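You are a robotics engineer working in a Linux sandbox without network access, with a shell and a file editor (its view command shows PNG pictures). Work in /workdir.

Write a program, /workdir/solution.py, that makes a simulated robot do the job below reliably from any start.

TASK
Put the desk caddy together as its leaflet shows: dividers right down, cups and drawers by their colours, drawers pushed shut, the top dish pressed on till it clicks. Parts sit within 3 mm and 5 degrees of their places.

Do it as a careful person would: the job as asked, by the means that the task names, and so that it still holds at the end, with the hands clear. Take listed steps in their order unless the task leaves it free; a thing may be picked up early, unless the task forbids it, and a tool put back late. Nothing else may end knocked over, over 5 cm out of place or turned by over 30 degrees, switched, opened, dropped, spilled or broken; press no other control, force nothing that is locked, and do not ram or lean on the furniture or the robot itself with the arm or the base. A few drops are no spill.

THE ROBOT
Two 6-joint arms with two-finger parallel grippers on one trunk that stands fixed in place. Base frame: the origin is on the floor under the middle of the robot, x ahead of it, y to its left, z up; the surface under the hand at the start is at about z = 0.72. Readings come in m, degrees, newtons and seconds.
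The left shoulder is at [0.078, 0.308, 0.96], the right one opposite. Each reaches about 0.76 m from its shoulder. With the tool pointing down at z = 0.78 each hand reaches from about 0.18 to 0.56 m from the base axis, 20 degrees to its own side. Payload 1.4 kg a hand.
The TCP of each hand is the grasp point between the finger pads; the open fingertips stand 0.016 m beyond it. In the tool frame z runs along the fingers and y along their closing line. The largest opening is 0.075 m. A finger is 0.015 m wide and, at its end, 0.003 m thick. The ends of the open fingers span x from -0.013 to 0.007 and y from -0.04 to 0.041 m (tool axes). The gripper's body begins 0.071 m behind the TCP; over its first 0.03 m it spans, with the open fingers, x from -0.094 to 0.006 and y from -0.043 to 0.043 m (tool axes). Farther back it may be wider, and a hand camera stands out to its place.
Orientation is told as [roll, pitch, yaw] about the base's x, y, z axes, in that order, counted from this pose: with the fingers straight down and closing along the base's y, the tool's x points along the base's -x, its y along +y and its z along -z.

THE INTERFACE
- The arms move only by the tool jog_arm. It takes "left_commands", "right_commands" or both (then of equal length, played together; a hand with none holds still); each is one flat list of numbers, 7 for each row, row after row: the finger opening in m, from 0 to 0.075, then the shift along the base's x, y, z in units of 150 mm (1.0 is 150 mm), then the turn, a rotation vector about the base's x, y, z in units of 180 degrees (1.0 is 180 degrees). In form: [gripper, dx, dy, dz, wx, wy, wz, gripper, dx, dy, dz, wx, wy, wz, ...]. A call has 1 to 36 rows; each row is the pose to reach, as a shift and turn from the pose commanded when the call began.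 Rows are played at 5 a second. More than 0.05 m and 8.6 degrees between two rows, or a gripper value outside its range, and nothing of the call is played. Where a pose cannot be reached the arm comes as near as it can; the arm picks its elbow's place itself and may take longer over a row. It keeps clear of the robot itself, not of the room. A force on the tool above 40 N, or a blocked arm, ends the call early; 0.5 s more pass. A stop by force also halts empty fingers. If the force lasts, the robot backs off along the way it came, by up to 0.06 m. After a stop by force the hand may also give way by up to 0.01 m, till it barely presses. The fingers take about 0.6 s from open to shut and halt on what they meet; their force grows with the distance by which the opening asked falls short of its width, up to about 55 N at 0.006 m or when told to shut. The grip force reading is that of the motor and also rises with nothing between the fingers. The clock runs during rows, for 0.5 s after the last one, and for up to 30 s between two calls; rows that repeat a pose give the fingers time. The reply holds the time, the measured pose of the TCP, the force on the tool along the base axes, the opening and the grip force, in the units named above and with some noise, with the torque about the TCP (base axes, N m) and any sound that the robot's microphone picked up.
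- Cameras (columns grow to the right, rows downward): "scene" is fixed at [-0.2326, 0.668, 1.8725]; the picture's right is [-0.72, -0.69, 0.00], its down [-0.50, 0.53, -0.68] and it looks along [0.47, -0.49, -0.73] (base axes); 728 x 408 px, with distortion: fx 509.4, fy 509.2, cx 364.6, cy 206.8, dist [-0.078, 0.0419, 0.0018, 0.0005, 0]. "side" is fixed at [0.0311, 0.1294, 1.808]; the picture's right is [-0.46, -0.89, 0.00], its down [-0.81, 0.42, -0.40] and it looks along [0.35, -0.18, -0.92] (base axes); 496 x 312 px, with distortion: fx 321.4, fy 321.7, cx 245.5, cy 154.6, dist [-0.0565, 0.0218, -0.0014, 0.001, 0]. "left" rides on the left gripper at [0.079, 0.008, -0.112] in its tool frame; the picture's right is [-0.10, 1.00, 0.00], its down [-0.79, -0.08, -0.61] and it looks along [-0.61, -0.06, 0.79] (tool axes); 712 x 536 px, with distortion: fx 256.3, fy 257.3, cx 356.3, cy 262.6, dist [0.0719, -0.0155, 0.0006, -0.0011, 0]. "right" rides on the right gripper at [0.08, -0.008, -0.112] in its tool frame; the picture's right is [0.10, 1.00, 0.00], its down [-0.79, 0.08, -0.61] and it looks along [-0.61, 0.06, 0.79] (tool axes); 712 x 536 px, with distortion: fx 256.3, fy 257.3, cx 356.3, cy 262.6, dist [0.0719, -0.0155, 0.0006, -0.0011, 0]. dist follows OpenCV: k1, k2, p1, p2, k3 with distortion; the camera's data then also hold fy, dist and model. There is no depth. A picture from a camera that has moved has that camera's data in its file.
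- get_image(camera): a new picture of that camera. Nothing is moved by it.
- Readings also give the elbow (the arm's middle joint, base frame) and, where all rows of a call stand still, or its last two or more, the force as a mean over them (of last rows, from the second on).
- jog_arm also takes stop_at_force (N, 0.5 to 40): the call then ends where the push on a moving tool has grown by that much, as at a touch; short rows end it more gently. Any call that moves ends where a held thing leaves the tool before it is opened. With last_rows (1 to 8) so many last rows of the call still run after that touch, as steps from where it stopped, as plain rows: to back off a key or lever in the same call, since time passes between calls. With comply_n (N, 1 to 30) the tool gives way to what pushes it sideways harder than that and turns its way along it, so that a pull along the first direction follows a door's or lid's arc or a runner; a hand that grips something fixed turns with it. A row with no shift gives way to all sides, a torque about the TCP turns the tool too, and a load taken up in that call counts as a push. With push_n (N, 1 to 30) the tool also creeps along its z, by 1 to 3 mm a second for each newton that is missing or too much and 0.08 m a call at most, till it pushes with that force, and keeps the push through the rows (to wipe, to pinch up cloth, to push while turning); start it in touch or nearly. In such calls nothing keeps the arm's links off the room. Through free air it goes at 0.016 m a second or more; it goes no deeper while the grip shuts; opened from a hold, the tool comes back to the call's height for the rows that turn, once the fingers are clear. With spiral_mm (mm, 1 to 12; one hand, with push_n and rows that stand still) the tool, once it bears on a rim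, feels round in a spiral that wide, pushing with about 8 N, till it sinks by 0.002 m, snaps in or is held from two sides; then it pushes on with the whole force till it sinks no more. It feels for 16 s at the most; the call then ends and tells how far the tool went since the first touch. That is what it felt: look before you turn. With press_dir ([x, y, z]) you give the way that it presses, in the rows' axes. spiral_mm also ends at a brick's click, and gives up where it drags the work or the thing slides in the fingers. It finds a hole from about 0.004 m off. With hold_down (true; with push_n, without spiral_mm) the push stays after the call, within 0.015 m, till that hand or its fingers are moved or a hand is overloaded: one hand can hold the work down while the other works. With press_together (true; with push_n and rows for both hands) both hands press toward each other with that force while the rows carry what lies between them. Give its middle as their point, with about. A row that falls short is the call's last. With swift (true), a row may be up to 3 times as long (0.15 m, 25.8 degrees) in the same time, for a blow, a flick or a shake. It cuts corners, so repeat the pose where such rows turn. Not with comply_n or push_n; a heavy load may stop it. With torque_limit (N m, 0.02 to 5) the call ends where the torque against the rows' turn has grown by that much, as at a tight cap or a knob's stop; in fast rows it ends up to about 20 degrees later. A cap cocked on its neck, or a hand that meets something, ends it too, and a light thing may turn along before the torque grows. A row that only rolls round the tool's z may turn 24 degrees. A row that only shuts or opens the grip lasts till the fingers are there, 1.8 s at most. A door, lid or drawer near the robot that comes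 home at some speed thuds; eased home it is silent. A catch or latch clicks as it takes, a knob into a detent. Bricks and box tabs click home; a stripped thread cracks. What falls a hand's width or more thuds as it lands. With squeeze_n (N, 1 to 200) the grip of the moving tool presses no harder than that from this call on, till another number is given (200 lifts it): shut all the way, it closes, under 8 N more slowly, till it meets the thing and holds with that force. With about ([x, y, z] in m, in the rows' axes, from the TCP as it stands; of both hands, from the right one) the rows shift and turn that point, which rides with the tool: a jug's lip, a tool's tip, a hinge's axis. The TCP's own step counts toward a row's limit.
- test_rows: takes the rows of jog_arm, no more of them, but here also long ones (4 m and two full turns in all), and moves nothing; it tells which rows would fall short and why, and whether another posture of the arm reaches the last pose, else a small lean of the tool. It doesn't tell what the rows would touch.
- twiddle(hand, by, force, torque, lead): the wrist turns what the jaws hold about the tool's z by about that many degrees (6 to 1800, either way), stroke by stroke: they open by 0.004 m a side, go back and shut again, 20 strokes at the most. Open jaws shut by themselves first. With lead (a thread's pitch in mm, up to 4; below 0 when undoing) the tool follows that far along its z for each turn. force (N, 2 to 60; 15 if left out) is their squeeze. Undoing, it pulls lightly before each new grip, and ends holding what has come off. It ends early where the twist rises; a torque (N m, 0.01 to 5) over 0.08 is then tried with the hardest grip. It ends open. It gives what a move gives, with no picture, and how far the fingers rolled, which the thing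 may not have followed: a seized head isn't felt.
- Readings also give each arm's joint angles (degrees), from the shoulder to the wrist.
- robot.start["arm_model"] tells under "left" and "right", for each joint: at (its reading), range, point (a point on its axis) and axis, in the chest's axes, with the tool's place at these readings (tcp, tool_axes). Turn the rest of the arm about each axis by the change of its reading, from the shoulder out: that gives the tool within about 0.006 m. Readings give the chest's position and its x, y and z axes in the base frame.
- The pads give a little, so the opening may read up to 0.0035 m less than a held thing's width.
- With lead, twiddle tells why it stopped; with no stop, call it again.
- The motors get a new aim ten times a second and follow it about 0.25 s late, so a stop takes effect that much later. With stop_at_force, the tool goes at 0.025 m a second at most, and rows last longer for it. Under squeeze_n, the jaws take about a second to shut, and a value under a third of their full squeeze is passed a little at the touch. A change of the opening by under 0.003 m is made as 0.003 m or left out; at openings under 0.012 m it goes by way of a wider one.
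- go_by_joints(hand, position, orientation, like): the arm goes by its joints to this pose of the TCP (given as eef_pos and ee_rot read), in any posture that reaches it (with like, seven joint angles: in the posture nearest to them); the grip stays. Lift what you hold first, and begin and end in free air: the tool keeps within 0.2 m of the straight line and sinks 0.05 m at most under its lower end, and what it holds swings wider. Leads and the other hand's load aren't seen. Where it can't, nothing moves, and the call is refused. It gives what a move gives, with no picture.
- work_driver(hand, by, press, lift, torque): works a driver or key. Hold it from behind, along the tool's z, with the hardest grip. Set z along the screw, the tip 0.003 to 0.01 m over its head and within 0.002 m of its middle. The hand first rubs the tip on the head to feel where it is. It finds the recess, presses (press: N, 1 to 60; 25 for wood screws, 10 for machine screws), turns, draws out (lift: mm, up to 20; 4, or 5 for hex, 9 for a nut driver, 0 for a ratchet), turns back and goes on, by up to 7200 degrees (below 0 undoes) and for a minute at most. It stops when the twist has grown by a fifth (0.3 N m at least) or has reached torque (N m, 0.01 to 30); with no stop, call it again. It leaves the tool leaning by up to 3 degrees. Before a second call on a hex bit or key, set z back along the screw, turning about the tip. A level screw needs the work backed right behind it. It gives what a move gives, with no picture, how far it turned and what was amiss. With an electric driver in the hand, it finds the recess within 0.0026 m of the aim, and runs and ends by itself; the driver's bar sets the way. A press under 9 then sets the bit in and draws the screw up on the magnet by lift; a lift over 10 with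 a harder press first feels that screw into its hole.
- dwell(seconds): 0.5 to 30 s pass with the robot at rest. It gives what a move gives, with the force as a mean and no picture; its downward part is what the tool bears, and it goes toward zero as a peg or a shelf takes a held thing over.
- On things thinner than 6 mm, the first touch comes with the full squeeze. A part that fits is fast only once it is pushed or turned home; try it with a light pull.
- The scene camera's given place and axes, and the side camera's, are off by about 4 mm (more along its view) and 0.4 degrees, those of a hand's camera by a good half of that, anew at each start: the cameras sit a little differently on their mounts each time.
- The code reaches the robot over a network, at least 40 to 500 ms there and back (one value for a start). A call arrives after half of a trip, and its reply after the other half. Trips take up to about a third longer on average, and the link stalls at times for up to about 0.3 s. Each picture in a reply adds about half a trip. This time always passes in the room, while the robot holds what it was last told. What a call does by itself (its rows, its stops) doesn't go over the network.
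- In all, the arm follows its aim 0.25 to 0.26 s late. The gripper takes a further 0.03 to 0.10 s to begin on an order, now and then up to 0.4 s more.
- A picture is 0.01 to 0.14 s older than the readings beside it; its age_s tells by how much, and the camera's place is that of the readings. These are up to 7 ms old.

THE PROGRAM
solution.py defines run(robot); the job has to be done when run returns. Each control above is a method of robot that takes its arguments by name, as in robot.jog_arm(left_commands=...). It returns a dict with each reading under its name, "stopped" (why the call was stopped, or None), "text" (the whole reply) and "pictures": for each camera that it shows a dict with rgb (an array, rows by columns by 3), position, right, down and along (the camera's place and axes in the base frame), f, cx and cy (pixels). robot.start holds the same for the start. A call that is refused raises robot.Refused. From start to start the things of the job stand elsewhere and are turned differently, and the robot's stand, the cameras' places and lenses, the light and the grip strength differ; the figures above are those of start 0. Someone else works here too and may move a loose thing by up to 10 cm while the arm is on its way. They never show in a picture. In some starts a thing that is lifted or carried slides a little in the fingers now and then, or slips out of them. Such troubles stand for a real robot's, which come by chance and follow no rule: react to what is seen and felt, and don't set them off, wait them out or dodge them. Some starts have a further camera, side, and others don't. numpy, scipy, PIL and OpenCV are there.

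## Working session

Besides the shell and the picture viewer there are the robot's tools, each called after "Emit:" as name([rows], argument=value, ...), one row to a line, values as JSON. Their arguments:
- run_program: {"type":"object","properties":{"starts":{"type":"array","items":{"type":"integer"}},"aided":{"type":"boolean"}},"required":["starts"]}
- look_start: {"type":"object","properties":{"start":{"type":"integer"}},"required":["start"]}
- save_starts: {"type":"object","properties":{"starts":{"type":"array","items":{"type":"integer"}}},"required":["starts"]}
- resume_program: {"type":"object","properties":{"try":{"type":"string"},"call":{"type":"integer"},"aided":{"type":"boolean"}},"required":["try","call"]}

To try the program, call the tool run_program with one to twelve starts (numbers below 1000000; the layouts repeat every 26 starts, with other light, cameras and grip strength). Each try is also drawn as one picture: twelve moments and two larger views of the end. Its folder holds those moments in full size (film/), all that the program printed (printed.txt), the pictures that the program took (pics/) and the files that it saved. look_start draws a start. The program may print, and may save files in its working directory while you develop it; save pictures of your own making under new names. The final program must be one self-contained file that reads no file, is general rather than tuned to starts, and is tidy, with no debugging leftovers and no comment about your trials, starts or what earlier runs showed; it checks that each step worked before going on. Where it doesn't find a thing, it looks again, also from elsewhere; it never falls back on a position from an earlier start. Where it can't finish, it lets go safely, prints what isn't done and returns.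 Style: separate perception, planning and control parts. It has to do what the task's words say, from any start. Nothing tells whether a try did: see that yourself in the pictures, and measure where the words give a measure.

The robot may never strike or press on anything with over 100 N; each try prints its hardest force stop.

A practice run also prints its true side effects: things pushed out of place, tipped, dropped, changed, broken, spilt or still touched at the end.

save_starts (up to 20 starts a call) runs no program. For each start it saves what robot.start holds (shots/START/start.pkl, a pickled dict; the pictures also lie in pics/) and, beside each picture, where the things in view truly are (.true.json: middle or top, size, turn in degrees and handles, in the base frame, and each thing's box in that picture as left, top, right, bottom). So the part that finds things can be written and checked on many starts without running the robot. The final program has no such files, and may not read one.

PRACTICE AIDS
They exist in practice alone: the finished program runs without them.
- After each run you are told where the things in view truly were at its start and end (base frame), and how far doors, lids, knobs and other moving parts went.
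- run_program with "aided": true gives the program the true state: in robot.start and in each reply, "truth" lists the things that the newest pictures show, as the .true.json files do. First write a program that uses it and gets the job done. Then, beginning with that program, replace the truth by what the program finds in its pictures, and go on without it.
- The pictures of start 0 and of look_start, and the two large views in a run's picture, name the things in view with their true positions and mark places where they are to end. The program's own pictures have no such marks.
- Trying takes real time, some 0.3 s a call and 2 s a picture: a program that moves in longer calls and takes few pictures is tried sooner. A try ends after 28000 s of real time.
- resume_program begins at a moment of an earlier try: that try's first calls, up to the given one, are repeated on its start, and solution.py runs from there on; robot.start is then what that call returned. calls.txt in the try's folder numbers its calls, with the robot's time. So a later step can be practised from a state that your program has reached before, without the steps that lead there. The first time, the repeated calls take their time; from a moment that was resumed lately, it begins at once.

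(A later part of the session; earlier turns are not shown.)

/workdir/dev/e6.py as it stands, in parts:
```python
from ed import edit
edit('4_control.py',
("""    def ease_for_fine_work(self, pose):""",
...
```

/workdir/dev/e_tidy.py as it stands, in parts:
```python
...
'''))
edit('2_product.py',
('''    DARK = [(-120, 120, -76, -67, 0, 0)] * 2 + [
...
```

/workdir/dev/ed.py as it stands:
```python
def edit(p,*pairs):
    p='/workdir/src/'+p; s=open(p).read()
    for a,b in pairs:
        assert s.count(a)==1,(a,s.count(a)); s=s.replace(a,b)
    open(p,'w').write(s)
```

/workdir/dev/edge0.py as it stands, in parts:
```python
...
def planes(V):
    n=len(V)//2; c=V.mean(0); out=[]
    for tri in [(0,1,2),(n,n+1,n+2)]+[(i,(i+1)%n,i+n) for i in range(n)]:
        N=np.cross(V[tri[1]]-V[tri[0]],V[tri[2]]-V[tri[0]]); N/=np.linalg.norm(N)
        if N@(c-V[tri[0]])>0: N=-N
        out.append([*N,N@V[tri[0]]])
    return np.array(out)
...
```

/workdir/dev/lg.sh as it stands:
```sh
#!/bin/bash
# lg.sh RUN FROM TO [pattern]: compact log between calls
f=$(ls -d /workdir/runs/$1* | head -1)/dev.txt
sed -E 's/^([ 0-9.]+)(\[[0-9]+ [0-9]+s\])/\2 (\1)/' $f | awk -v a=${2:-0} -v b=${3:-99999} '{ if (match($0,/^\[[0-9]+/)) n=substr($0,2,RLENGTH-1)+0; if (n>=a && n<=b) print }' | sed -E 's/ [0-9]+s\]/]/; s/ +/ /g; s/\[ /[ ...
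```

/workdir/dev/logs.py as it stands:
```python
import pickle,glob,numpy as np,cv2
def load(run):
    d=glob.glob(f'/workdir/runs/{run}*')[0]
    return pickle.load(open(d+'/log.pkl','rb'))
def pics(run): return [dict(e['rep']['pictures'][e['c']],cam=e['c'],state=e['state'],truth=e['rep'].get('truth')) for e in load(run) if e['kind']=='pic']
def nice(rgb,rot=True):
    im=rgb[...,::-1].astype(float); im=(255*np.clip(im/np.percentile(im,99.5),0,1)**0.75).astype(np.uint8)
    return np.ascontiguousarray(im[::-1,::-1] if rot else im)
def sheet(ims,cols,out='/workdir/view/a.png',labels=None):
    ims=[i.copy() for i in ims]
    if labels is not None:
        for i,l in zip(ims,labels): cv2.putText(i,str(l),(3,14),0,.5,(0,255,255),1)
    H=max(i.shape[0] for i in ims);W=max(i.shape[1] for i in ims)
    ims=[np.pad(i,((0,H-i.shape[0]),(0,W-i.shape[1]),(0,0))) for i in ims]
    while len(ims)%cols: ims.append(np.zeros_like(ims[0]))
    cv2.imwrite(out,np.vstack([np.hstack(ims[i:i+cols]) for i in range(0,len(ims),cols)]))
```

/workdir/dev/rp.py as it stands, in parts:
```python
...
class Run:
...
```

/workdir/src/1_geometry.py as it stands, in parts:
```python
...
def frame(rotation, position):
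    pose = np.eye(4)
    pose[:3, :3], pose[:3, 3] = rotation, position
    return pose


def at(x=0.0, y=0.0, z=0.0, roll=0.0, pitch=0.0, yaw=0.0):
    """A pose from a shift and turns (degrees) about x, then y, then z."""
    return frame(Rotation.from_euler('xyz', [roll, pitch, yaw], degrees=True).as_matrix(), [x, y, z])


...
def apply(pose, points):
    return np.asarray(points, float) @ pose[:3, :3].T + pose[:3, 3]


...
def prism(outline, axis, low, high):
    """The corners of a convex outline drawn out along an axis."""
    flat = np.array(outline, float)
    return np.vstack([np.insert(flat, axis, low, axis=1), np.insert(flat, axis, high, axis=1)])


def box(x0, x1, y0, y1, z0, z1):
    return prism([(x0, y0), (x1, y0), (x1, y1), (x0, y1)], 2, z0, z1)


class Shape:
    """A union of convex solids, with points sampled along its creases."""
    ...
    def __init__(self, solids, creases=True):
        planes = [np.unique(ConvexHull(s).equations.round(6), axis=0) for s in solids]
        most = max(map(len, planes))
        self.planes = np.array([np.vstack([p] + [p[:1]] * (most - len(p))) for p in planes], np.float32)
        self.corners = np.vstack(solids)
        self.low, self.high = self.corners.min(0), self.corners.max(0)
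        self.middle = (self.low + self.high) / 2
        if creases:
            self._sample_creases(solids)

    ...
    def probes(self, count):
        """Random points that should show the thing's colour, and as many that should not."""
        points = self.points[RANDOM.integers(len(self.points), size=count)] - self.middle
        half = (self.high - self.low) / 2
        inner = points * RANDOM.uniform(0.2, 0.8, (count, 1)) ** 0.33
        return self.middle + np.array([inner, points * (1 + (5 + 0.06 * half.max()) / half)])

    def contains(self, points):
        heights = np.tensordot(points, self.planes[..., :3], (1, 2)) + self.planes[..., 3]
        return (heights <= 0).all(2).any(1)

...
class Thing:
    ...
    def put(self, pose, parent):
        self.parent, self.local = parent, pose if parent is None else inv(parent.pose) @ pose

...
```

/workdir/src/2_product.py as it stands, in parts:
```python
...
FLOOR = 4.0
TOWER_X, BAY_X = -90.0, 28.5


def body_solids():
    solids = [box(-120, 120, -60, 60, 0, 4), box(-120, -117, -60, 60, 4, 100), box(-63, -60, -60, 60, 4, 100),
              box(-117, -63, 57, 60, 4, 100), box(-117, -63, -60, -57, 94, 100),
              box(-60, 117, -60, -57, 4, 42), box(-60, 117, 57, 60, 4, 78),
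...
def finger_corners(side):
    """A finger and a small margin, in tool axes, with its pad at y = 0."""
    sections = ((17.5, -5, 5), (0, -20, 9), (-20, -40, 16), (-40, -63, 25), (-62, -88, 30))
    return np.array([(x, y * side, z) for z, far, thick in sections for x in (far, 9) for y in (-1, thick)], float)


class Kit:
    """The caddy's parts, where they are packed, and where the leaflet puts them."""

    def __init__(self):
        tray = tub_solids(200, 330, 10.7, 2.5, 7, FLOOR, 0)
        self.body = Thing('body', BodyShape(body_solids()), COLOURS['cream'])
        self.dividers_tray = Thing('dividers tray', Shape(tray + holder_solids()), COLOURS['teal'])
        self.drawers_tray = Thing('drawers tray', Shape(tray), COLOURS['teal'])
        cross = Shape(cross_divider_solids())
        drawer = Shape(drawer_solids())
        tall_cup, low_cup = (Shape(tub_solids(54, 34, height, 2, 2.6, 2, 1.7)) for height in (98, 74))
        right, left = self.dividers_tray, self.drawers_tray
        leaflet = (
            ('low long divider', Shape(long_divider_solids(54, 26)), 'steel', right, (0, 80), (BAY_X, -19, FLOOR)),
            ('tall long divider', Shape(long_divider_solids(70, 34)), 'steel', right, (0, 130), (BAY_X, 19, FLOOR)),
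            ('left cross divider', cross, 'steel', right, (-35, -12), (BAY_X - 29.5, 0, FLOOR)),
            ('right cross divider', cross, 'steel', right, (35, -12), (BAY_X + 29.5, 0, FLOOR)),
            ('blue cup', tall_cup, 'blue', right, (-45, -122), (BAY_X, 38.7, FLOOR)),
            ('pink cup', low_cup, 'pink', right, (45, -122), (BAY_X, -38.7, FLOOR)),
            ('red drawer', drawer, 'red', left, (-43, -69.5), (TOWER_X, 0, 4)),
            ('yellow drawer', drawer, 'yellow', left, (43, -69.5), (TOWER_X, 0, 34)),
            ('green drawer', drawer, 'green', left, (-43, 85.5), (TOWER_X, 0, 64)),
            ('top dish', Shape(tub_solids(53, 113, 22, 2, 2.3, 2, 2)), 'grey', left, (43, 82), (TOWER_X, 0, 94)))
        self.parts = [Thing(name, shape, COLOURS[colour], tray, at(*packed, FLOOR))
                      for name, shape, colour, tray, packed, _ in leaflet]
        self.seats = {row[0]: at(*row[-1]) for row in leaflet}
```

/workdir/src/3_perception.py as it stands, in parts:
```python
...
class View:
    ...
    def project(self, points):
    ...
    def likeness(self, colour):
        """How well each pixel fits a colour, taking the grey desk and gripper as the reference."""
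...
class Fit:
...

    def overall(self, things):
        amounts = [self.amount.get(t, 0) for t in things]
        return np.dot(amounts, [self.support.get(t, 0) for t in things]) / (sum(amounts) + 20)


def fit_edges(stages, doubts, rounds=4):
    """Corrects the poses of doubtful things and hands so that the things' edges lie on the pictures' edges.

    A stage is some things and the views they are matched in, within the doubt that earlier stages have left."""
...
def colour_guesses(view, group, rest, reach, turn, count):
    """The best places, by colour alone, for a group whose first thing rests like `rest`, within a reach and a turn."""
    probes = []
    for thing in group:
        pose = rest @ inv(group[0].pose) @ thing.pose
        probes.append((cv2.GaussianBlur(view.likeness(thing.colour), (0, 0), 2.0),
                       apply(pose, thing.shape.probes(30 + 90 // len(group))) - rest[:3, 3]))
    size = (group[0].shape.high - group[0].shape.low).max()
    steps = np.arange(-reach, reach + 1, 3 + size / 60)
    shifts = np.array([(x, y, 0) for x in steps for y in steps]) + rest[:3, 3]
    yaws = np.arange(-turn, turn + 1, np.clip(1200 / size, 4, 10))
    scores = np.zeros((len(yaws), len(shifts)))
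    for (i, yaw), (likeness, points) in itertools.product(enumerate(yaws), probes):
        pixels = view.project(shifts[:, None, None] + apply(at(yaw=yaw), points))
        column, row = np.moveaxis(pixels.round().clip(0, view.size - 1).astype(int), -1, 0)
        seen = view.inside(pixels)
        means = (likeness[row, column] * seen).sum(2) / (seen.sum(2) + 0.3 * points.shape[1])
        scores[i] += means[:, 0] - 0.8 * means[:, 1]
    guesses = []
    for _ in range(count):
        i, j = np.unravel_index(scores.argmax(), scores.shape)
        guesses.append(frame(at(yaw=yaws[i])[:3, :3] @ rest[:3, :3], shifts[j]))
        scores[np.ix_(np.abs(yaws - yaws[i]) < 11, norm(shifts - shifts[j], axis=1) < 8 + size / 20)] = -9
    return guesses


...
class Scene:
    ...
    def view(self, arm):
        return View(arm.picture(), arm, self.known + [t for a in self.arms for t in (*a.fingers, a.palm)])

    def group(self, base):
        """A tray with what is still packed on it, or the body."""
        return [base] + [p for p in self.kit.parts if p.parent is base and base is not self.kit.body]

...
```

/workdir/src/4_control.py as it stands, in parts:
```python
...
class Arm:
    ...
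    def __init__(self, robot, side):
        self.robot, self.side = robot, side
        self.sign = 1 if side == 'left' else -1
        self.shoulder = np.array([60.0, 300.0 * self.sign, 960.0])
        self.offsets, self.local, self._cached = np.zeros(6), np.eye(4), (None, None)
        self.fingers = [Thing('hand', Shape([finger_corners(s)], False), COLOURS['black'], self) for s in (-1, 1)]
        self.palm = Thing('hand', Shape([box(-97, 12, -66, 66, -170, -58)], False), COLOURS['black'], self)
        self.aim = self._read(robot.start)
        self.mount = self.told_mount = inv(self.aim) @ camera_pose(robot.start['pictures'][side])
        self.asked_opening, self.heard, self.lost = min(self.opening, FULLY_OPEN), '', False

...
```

```bash
cd /workdir/dev; cat mkres.py; echo ----; cat x_dish.py; echo ----; cat rp.py; echo ----; cat t51.py; echo; echo ----; cat t44.py
```

```text
"""mkres.py RUN CALL EXPFILE: build solution.py that restores the state at a look and runs an experiment"""
import sys,glob,subprocess
subprocess.run(['python3','build.py'])
d=sorted(glob.glob(f'/workdir/runs/{sys.argv[1]}*'))[0]
s=open('/workdir/solution.py').read()+f'''
import json
def run(robot):
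    d={d!r}; look=next(l for l in pickle.load(open(d+'/looks.pkl','rb')) if l['call']=={int(sys.argv[2])}); st=look['after']
    class R: pass
    r=R(); r.start={{'pictures':{{}}}}
    for h in('left','right'):
        r.start.update({{h+'_eef_pos':[.3,.3 if h=='left' else -.3,1],h+'_ee_rot':[0,0,0],h+'_opening':.075}}); r.start['pictures'][h]=json.load(open(d+f'/pics/000_{{h}}.json'))
    DEV['job']=job=Assembler(r); k=job.kit; things={{t.name:t for t in [k.body,k.dividers_tray,k.drawers_tray]+k.parts}}
    for n,(p,l) in st['things'].items(): things[n].parent=things.get(p) or job.arms.get(p); things[n].local=l.copy()
    for h,dd in st['arms'].items():
        a=job.arms[h]; a.robot=DevRobot(robot)
        for kk,v in dd.items(): setattr(a,kk,copy.copy(v))
        for f,side in zip(a.fingers,(-1,1)): f.local=at(y=side*a.opening/2)
    job.scene.known=[things[n] for n in st['known']]; DEV['truth']=look['truth']; DEV['calls']=look['call']
    try: experiment(job,things)
    except Exception: dev_say('CRASH', traceback.format_exc()); print('CRASH', traceback.format_exc()[-600:])
    pickle.dump(DEV['looks'], open('looks.pkl', 'wb')); pickle.dump(DEV['moves'], open('moves.pkl', 'wb'))
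'''+open(sys.argv[3]).read()
compile(s,'s','exec'); open('/workdir/solution.py','w').write(s)
----
def experiment(job,things):
    part=things['top dish']; h=handling_of(part); arm=job.arms['left']
    for n in range(10):
        try:
            if part.parent is not arm:
                job.pick(arm,part,h); arm.glide(job.holding_at(part,h.porch),pace=4)
            job.line_up(arm,part,h)
            job.insert(arm,part,h); job.release(arm,part,h)
            job.hover(arm,part,h); job.measure_placed(arm,part)
            print(DEV['calls'],dev_truth(job,part),dev_pose(job.offset(part))); dev_say('RESULT',dev_truth(job,part))
        except Setback as e:
            print('setback',e); job.recover(part)
----
"""replay of looks"""
exec(open('/workdir/dev/off.py').read())
import json,os,copy
from PIL import Image
def dev_pose(M): return np.r_[M[:3, 3], Rotation.from_matrix(M[:3, :3]).as_euler('xyz', degrees=True)]
def dev_say(*a): pass
def dev_fit(*a,**k): pass
def dev_before(*a,**k): pass
def dev_reply(*a,**k): pass
class Run:
    def __init__(s,name):
        s.dir=sorted(glob.glob(f'/workdir/runs/{name}*'))[0]; s.looks=pickle.load(open(s.dir+'/looks.pkl','rb'))
        s.files=[f for f in sorted(glob.glob(s.dir+'/pics/*.json'),key=lambda f:int(os.path.basename(f).split('_')[0])) if not os.path.basename(f).startswith('000') and 'true' not in f]
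        s.pos=np.array([np.r_[j['position'],j['along'],j['age_s']] for j in (json.load(open(f)) for f in s.files)])
        s.kit=Kit(); s.things={t.name:t for t in [s.kit.body,s.kit.dividers_tray,s.kit.drawers_tray]+s.kit.parts}
        class R: pass
        r=R(); r.start={'pictures':{}}
        for h in('left','right'):
            r.start.update({h+'_eef_pos':[.3,.3 if h=='left' else -.3,1],h+'_ee_rot':[0,0,0],h+'_opening':.075}); r.start['pictures'][h]=json.load(open(s.dir+f'/pics/000_{h}.json'))
        s.arms={h:Arm(r,h) for h in('right','left')}; s.scene=Scene(s.kit,list(s.arms.values()))
    def at(s,call):
        return next(l for l in s.looks if l['call']>=call)
    def restore(s,st):
        for n,(p,l) in st['things'].items():
            s.things[n].parent=s.things.get(p) or s.arms.get(p); s.things[n].local=l.copy()
        for h,d in st['arms'].items():
            a=s.arms[h]
            for k,v in d.items(): setattr(a,k,copy.copy(v))
            for f,side in zip(a.fingers,(-1,1)): f.local=at(y=side*a.opening/2)
        s.scene.known=[s.things[n] for n in st['known']]
    def rgb(s,p):
        i=norm(s.pos-np.r_[p['position'],p['along'],p['age_s']],axis=1).argmin(); return np.array(Image.open(s.files[i][:-5]+'.png').convert('RGB'))
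    def views(s,l,when='after'):
        s.restore(l['after'] if when=='after' else l['before']['state']); out=[]
        for h,p in l['pics'].items():
            p=dict(p,rgb=s.rgb(p)); v=View(p,s.arms[h],s.scene.known+[t for a in s.arms.values() for t in(*a.fingers,a.palm)]); v.rgb=p['rgb']; out.append(v)
        return out
    def node(s,n): return s.things.get(n) or s.arms[n]
    def refit(s,l,**k):
        vs=s.views(l,'before'); b=l['before']
        return vs,fit_edges([([s.things[n] for n in g],[v for v in vs if v.owner.side in hs]) for g,hs in b['stages']],{s.node(n):d for n,d in b['doubts'].items()},**k)
    def show(s,vs,names,focus=None,sc=3,size=(640,520),raw=False):
        out=[]
        for v in vs:
            im=draw(v,v.rgb,[] if raw else [s.things[n] for n in names],sc); t=s.things[focus or names[-1]]
            c=(v.size-1-v.project(apply(t.pose,t.shape.middle)))*sc; x=int(np.clip(c[0]-size[0]/2,0,im.shape[1]-size[0])); y=int(np.clip(c[1]-size[1]/2,0,im.shape[0]-size[1]))
            out.append(im[y:y+size[1],x:x+size[0]])
        return out
def pic_of_call(r,call):
    """the picture taken by a get_image call"""
    gs=[int(l.split()[0]) for l in open(r.dir+'/calls.txt') if 'get_image' in l]
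    f=r.files[gs.index(call)]; p=json.load(open(f)); p['rgb']=np.array(Image.open(f[:-5]+'.png').convert('RGB')); return p,f.split('_')[-1][:-5]
def view_of_call(r,call):
    p,h=pic_of_call(r,call); a=r.arms[h]; a.joints=a.inverse(camera_pose(p)@inv(a.told_mount)); a.local=np.eye(4)
    v=View(p,a,r.scene.known+[t for a in r.arms.values() for t in(*a.fingers,a.palm)]); v.rgb=p['rgb']; return v
----
exec(open('/workdir/dev/rp.py').read())
import sys
R=Run(sys.argv[1]); rows=[]
for c in map(int,sys.argv[2:]):
    l=R.at(c); vs=R.views(l)
    a=R.show(vs,['body','top dish'],size=(620,480),sc=3); b=R.show(vs,['body','top dish'],size=(620,480),sc=3,raw=True)
    rows.append(np.hstack([a[0],b[0]]+([a[1],b[1]] if len(a)>1 else [a[0]*0,a[0]*0])))
im=np.vstack(rows); Image.fromarray(im).resize((im.shape[1]*3//4,im.shape[0]*3//4)).save('/workdir/view/a.png')

----
exec(open('/workdir/dev/rp.py').read())
import sys
R=Run(sys.argv[1]); a,b=int(sys.argv[2]),int(sys.argv[3]); mv=pickle.load(open(R.dir+'/moves.pkl','rb')); ev=[]
for m in mv:
    if a<=m['call']<=b:
        arm=R.arms[m['side']]; p=arm.forward(m['q']+m['offsets']); e=arm.forward(m['rows'][-1]+m['offsets'])
        ev.append((m['call'],f"{m['t']:.0f}s {m['side']} n={len(m['rows'])} {p[:3,3].round()} tilt {np.degrees(np.arccos(-p[2,2])):.0f} goal {e[:3,3].round()} open {m['opening']:.0f} f {m['f']}"))
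last={}
for l in R.looks:
    now={n:(np.round(np.array(t[0]['centre'])*1e3).astype(int).tolist(),t[0]['yaw']) for n,t in l['truth'].items() if 'yaw' in t[0] and 'cross' not in n}
    ch={n:v for n,v in now.items() if n not in last or np.abs(np.subtract(v[0],last[n][0])).max()>2}
    last.update(ch)
    if a<=l['call']<=b and ch: ev.append((l['call'],'   TRUE '+str(ch)))
for c,s in sorted(ev): print(c,s[:330])
```

```bash
cd /workdir/dev; cat off.py; cat > t60.py <<'EOF'
exec(open('/workdir/dev/rp.py').read())
R=Run('032_start77')
print(R.looks[-1]['truth']['pink cup'], R.looks[-1]['truth']['blue cup'])
print([l['call'] for l in R.looks if l['call']>245][:14])
EOF
OMP_NUM_THREADS=1 python3 t60.py; ./lg.sh 032_start77 249 276; sed -n 249,276p ../runs/032_start77/calls.txt | tr '\n' ';'
```

```text
"""offline helpers"""
import sys,glob,pickle,time; sys.path.insert(0,'/workdir/dev')
import logs
for f in sorted(glob.glob('/workdir/src/[1-9]_*.py')): exec(compile(open(f).read(),f,'exec'))
np.set_printoptions(precision=2,suppress=True,linewidth=200)
TN={'caddy body':'body','caddy dividers tray':'dividers tray','caddy drawers tray':'drawers tray','blue pen cup':'blue cup','pink clip cup':'pink cup','red caddy drawer':'red drawer','yellow caddy drawer':'yellow drawer','green caddy drawer':'green drawer','caddy top dish':'top dish'}
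def tpose(t):
    M=at(t['centre'][0]*1e3,t['centre'][1]*1e3,t['foot_top_z'][0]*1e3,yaw=t['yaw'])
    return M@at(0,7) if 'caddy drawer' in t['name'] and 'tray' not in t['name'] else M
def truths(log):
    out={}
    for e in log:
        for t in e['rep'].get('truth') or []:
            if 'yaw' in t and 'foot_top_z' in t: out[TN.get(t['name'],t['name'])]=tpose(t)
    return out
def draw(view,rgb,things,s=2,crop=None):
    im=rgb[...,::-1].astype(float); im=(255*np.clip(im/np.percentile(im,99.5),0,1)**0.75).astype(np.uint8)
    im=cv2.resize(im,None,fx=s,fy=s,interpolation=cv2.INTER_CUBIC)
    for t in things:
        o=Outline(view,[t],4)
        if not len(o): continue
        pl,st=o.find_steps(np.zeros(len(o)),3,3); _,_,lk=attract(pl,st,np.zeros(len(o)),1.)
        for u,l,w in zip(np.round((o.pixels+.5)*s-.5).astype(int),lk,o.worth): im[u[1]:u[1]+1+(s>1),u[0]:u[0]+1+(s>1)]=(0,255,0) if l>.4 else (0,0,255) if w>.45 else (255,0,255)
    return np.ascontiguousarray(im[::-1,::-1])
class Own:
    def __init__(s,p):
        st=p['state']; h=p['cam']; s.base=at(*np.array(st[h+'_eef_pos'])*1e3,*st[h+'_ee_rot'])@FINGERS_DOWN; s.mount=inv(s.base)@camera_pose(p); s.local=np.eye(4)
        s.hands=[Thing('hand',Shape([finger_corners(k)],False),COLOURS['black'],s,at(y=k*37.5)) for k in(-1,1)]+[Thing('hand',Shape([box(-97,10,-68,68,-110,-58)],False),COLOURS['black'],s)]
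    pose=property(lambda s:s.base@s.local); camera=property(lambda s:s.pose@s.mount)
[{'name': 'pink clip cup', 'centre': [0.411, -0.285, 0.75], 'size': [0.054, 0.034, 0.074], 'yaw': -106.0, 'tilt': 89, 'foot_top_z': [0.722, 0.778]}] [{'name': 'blue pen cup', 'centre': [0.533, -0.061, 0.773], 'size': [0.054, 0.034, 0.098], 'yaw': -87.0, 'tilt': 0, 'foot_top_z': [0.724, 0.822]}]
[246, 248, 259, 262, 265, 268, 271, 274, 282, 284, 287, 290, 293, 296]
[249] gripped 53.6 [1.7 -0.4 1.3 0 0 0]
[251] REPLY stopped in row 5 (right hand): the held thing left the tool; the commanded pose is now the measured one [] [-0.1, -0.7, -1.0] 33.8 [344 -370.1 910.1]
[251] SETBACK the right arm stopped: stopped in row 5 (right hand): the held thing left the tool; the commanded pose is now the measured one
[259] look body=0.76/279
[262] look divider=0.59/166
[263] seek pink cup False [343.9 -370.7 836.9 0.1 -0.1 -99.6]
[265] look divider=0.58/131
[266] seek pink cup False [343.9 -370.7 836.9 0.1 -0.1 -99.6]
[268] look divider=0.52/147
[269] seek pink cup False [343.9 -370.7 836.9 0.1 -0.1 -99.6]
[271] look divider=0.55/197
[272] seek pink cup False [343.9 -370.7 836.9 0.1 -0.1 -99.6]
[274] look divider=0.60/254
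[275] seek pink cup False [343.9 -370.7 836.9 0.1 -0.1 -99.6]
[275] SETBACK the pink cup was not found
249 446.5 s jog_arm;250 449.0 s jog_arm;251 450.9 s jog_arm;252 452.2 s jog_arm;253 453.9 s jog_arm;254 455.3 s jog_arm;255 456.6 s jog_arm;256 457.9 s jog_arm;257 459.4 s jog_arm;258 460.7 s jog_arm;259 460.9 s get_image;260 464.8 s jog_arm;261 467.3 s jog_arm;262 467.4 s get_image;263 467.8 s get_image;264 474.5 s jog_arm;265 474.6 s get_image;266 475.0 s get_image;267 482.2 s jog_arm;268 482.4 s get_image;269 482.8 s get_image;270 491.3 s jog_arm;271 491.5 s get_image;272 491.9 s get_image;273 499.0 s jog_arm;274 499.2 s get_image;275 499.6 s get_image;276 505.4 s jog_arm;
```

```bash
cd /workdir; cp -r src src_bak032; cd dev; grep -n "pace=\|\.width\|contains\|high - \|safe_height" ../src/*.py | grep -v "glide\|def go" | cut -c1-170; cat ed.py
```

```text
../src/1_geometry.py:115:        filled = np.mean([self.contains(points + 0.1 * (np.cos(a) * u + np.sin(a) * v))
../src/1_geometry.py:125:        half = (self.high - self.low) / 2
../src/1_geometry.py:129:    def contains(self, points):
../src/1_geometry.py:136:        a, b = (self.low - origin) / (rays + 1e-12), (self.high - origin) / (rays + 1e-12)
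../src/3_perception.py:271:    size = (group[0].shape.high - group[0].shape.low).max()
../src/5_job.py:122:    return not arm.lost and max(1, handling.width - 4) < arm.opening < handling.width + 6
../src/5_job.py:214:    def safe_height(self, arm):
../src/5_job.py:219:    def travel(self, arm, pose, pace=25.0):
../src/5_job.py:221:        height = self.safe_height(arm)
../src/5_job.py:224:        arm.go(rise, raised(arm, pose, height), pose, pace=pace)
../src/5_job.py:233:        arm.go(first, *corners, last, comfortable(arm, pose), pace=15)
../src/5_job.py:373:        arm.grip(handling.width + (14 if base is self.body else 17 if part.parent is None else 22 + 1.6 * lean))
../src/5_job.py:394:        arm.grip(handling.width + 14)
../src/5_job.py:489:        arm.grip(handling.width + 14)
def edit(p,*pairs):
    p='/workdir/src/'+p; s=open(p).read()
    for a,b in pairs:
        assert s.count(a)==1,(a,s.count(a)); s=s.replace(a,b)
    open(p,'w').write(s)
```

```bash
cd /workdir/dev; cat > e7.py <<'EOF'
from ed import edit
edit('1_geometry.py',
("""        self.middle = (self.low + self.high) / 2
""","""        self.middle, self.size = (self.low + self.high) / 2, self.high - self.low
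"""),
("""        filled = np.mean([self.contains(points + 0.1 * (np.cos(a) * u + np.sin(a) * v))
""","""        filled = np.mean([self.distance(points + 0.1 * (np.cos(a) * u + np.sin(a) * v)) <= 0
"""),
("""        half = (self.high - self.low) / 2
""","""        half = self.size / 2
"""),
("""    def contains(self, points):
        heights = np.tensordot(points, self.planes[..., :3], (1, 2)) + self.planes[..., 3]
        return (heights <= 0).all(2).any(1)
""",'''    def distance(self, points):
        """How far at the least each point is outside the shape."""
        return (np.tensordot(points, self.planes[..., :3], (1, 2)) + self.planes[..., 3]).max(2).min(1)

    @property
    def symmetric(self):
        return self.distance(self.corners * [-1, -1, 1]).max() < 0.1

    def lowest(self, pose):
        return apply(pose, self.corners)[:, 2].min()

    def resting(self, turn, x, y, floor):
        """The pose in which the shape, turned so, rests on a floor with its middle over a point."""
        return at(*(x, y) - apply(turn, self.middle)[:2], floor - self.lowest(turn)) @ turn

    def swivelled(self, pose, yaw):
        """A pose, turned about the upright through the shape's middle."""
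        middle = apply(pose, self.middle)
        return at(*middle, yaw=yaw) @ at(*-middle) @ pose
'''))
edit('2_product.py',
("""TOWER_X, BAY_X = -90.0, 28.5
""","""TOWER_X, BAY_X = -90.0, 28.5
SQUARE_ON = -90.0
UPRIGHT, ON_ITS_REAR = at(), at(roll=-90)
RESTS = (UPRIGHT, ON_ITS_REAR, at(pitch=90), at(pitch=-90), at(roll=180))
PALM = box(-97, 12, -66, 66, -170, -58)
"""),
('''class Kit:
''','''@cache
def hand_shape(opening):
    """The fingers, the palm, the camera and the wrist, in tool axes."""
    fingers = [finger_corners(side) + [0, side * opening / 2, 0] for side in (-1, 1)]
    camera = prism([(9, -95), (100, -95), (115, -120), (9, -170)], 1, -30, 30)
    return Shape([*fingers, PALM, camera, box(-85, 0, -45, 45, -260, -170)], False)


class Kit:
'''))
edit('4_control.py',
("Shape([box(-97, 12, -66, 66, -170, -58)], False)","Shape([PALM], False)"))
edit('3_perception.py',
('''    def overall(self, things):
        amounts = [self.amount.get(t, 0) for t in things]
        return np.dot(amounts, [self.support.get(t, 0) for t in things]) / (sum(amounts) + 20)
''','''    def overall(self, things):
        amounts = [self.amount.get(t, 0) for t in things]
        return np.dot(amounts, [self.support.get(t, 0) for t in things]) / (sum(amounts) + 20)

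    def evidence(self, things):
        """How many more edges were found than chance would give."""
        return sum(self.amount.get(t, 0) * (self.support.get(t, 0) - 0.3) for t in things)
'''),
('''    probes = []
    for thing in group:
        pose = rest @ inv(group[0].pose) @ thing.pose
        probes.append((cv2.GaussianBlur(view.likeness(thing.colour), (0, 0), 2.0),
                       apply(pose, thing.shape.probes(30 + 90 // len(group))) - rest[:3, 3]))
    size = (group[0].shape.high - group[0].shape.low).max()
    steps = np.arange(-reach, reach + 1, 3 + size / 60)
    shifts = np.array([(x, y, 0) for x in steps for y in steps]) + rest[:3, 3]
''','''    shape, probes = group[0].shape, []
    middle, size = apply(rest, shape.middle), shape.size.max()
    group[0].put(at(z=-1000), group[0].parent)
    for thing in group:
        pose = rest @ inv(group[0].pose) @ thing.pose
        probes.append((cv2.GaussianBlur(view.likeness(thing.colour), (0, 0), 2.0),
                       apply(pose, thing.shape.probes(30 + 90 // len(group))) - middle))
    steps = np.arange(-reach, reach + 1, 3 + size / 60)
    shifts = np.array([(x, y, 0) for x in steps for y in steps])
'''),
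("""        pixels = view.project(shifts[:, None, None] + apply(at(yaw=yaw), points))
""","""        pixels = view.project(middle + shifts[:, None, None] + apply(at(yaw=yaw), points))
"""),
("""        guesses.append(frame(at(yaw=yaws[i])[:3, :3] @ rest[:3, :3], shifts[j]))
""","""        guesses.append(at(*shifts[j]) @ shape.swivelled(rest, yaws[i]))
"""))
EOF
python3 e7.py; sed -n '/^def colour_guesses/,/^class Sighting/p' ../src/3_perception.py
```

```text
def colour_guesses(view, group, rest, reach, turn, count):
    """The best places, by colour alone, for a group whose first thing rests like `rest`, within a reach and a turn."""
    shape, probes = group[0].shape, []
    middle, size = apply(rest, shape.middle), shape.size.max()
    group[0].put(at(z=-1000), group[0].parent)
    for thing in group:
        pose = rest @ inv(group[0].pose) @ thing.pose
        probes.append((cv2.GaussianBlur(view.likeness(thing.colour), (0, 0), 2.0),
                       apply(pose, thing.shape.probes(30 + 90 // len(group))) - middle))
    steps = np.arange(-reach, reach + 1, 3 + size / 60)
    shifts = np.array([(x, y, 0) for x in steps for y in steps])
    yaws = np.arange(-turn, turn + 1, np.clip(1200 / size, 4, 10))
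    scores = np.zeros((len(yaws), len(shifts)))
    for (i, yaw), (likeness, points) in itertools.product(enumerate(yaws), probes):
        pixels = view.project(middle + shifts[:, None, None] + apply(at(yaw=yaw), points))
        column, row = np.moveaxis(pixels.round().clip(0, view.size - 1).astype(int), -1, 0)
        seen = view.inside(pixels)
        means = (likeness[row, column] * seen).sum(2) / (seen.sum(2) + 0.3 * points.shape[1])
        scores[i] += means[:, 0] - 0.8 * means[:, 1]
    guesses = []
    for _ in range(count):
        i, j = np.unravel_index(scores.argmax(), scores.shape)
        guesses.append(at(*shifts[j]) @ shape.swivelled(rest, yaws[i]))
        scores[np.ix_(np.abs(yaws - yaws[i]) < 11, norm(shifts - shifts[j], axis=1) < 8 + size / 20)] = -9
    return guesses


def search(view, group, rests, reach, turn, doubts, count=4):
    """Looks widely for the first thing of a group, and leaves it at the best place if it was found."""
    thing = group[0]
    before = {node: node.local for node in [thing, *doubts]}
    best, best_score = before, FOUND
    thing.put(at(z=-1000), thing.parent)
    for guess in [g for rest in rests for g in colour_guesses(view, group, rest, reach, turn, count)]:
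        thing.put(guess, thing.parent)
        upright = np.abs(guess[2, :3])
        score = fit_edges([(group, [view])], {thing: doubt(7 * (1 - upright), 5 * upright), **doubts}, 5).overall(group)
        if score > best_score:
            best, best_score = {node: node.local for node in before}, score
        for node, local in before.items():
            node.local = local
    for node, local in best.items():
        node.local = local
    return best is not before


@dataclass
class Sighting:
```

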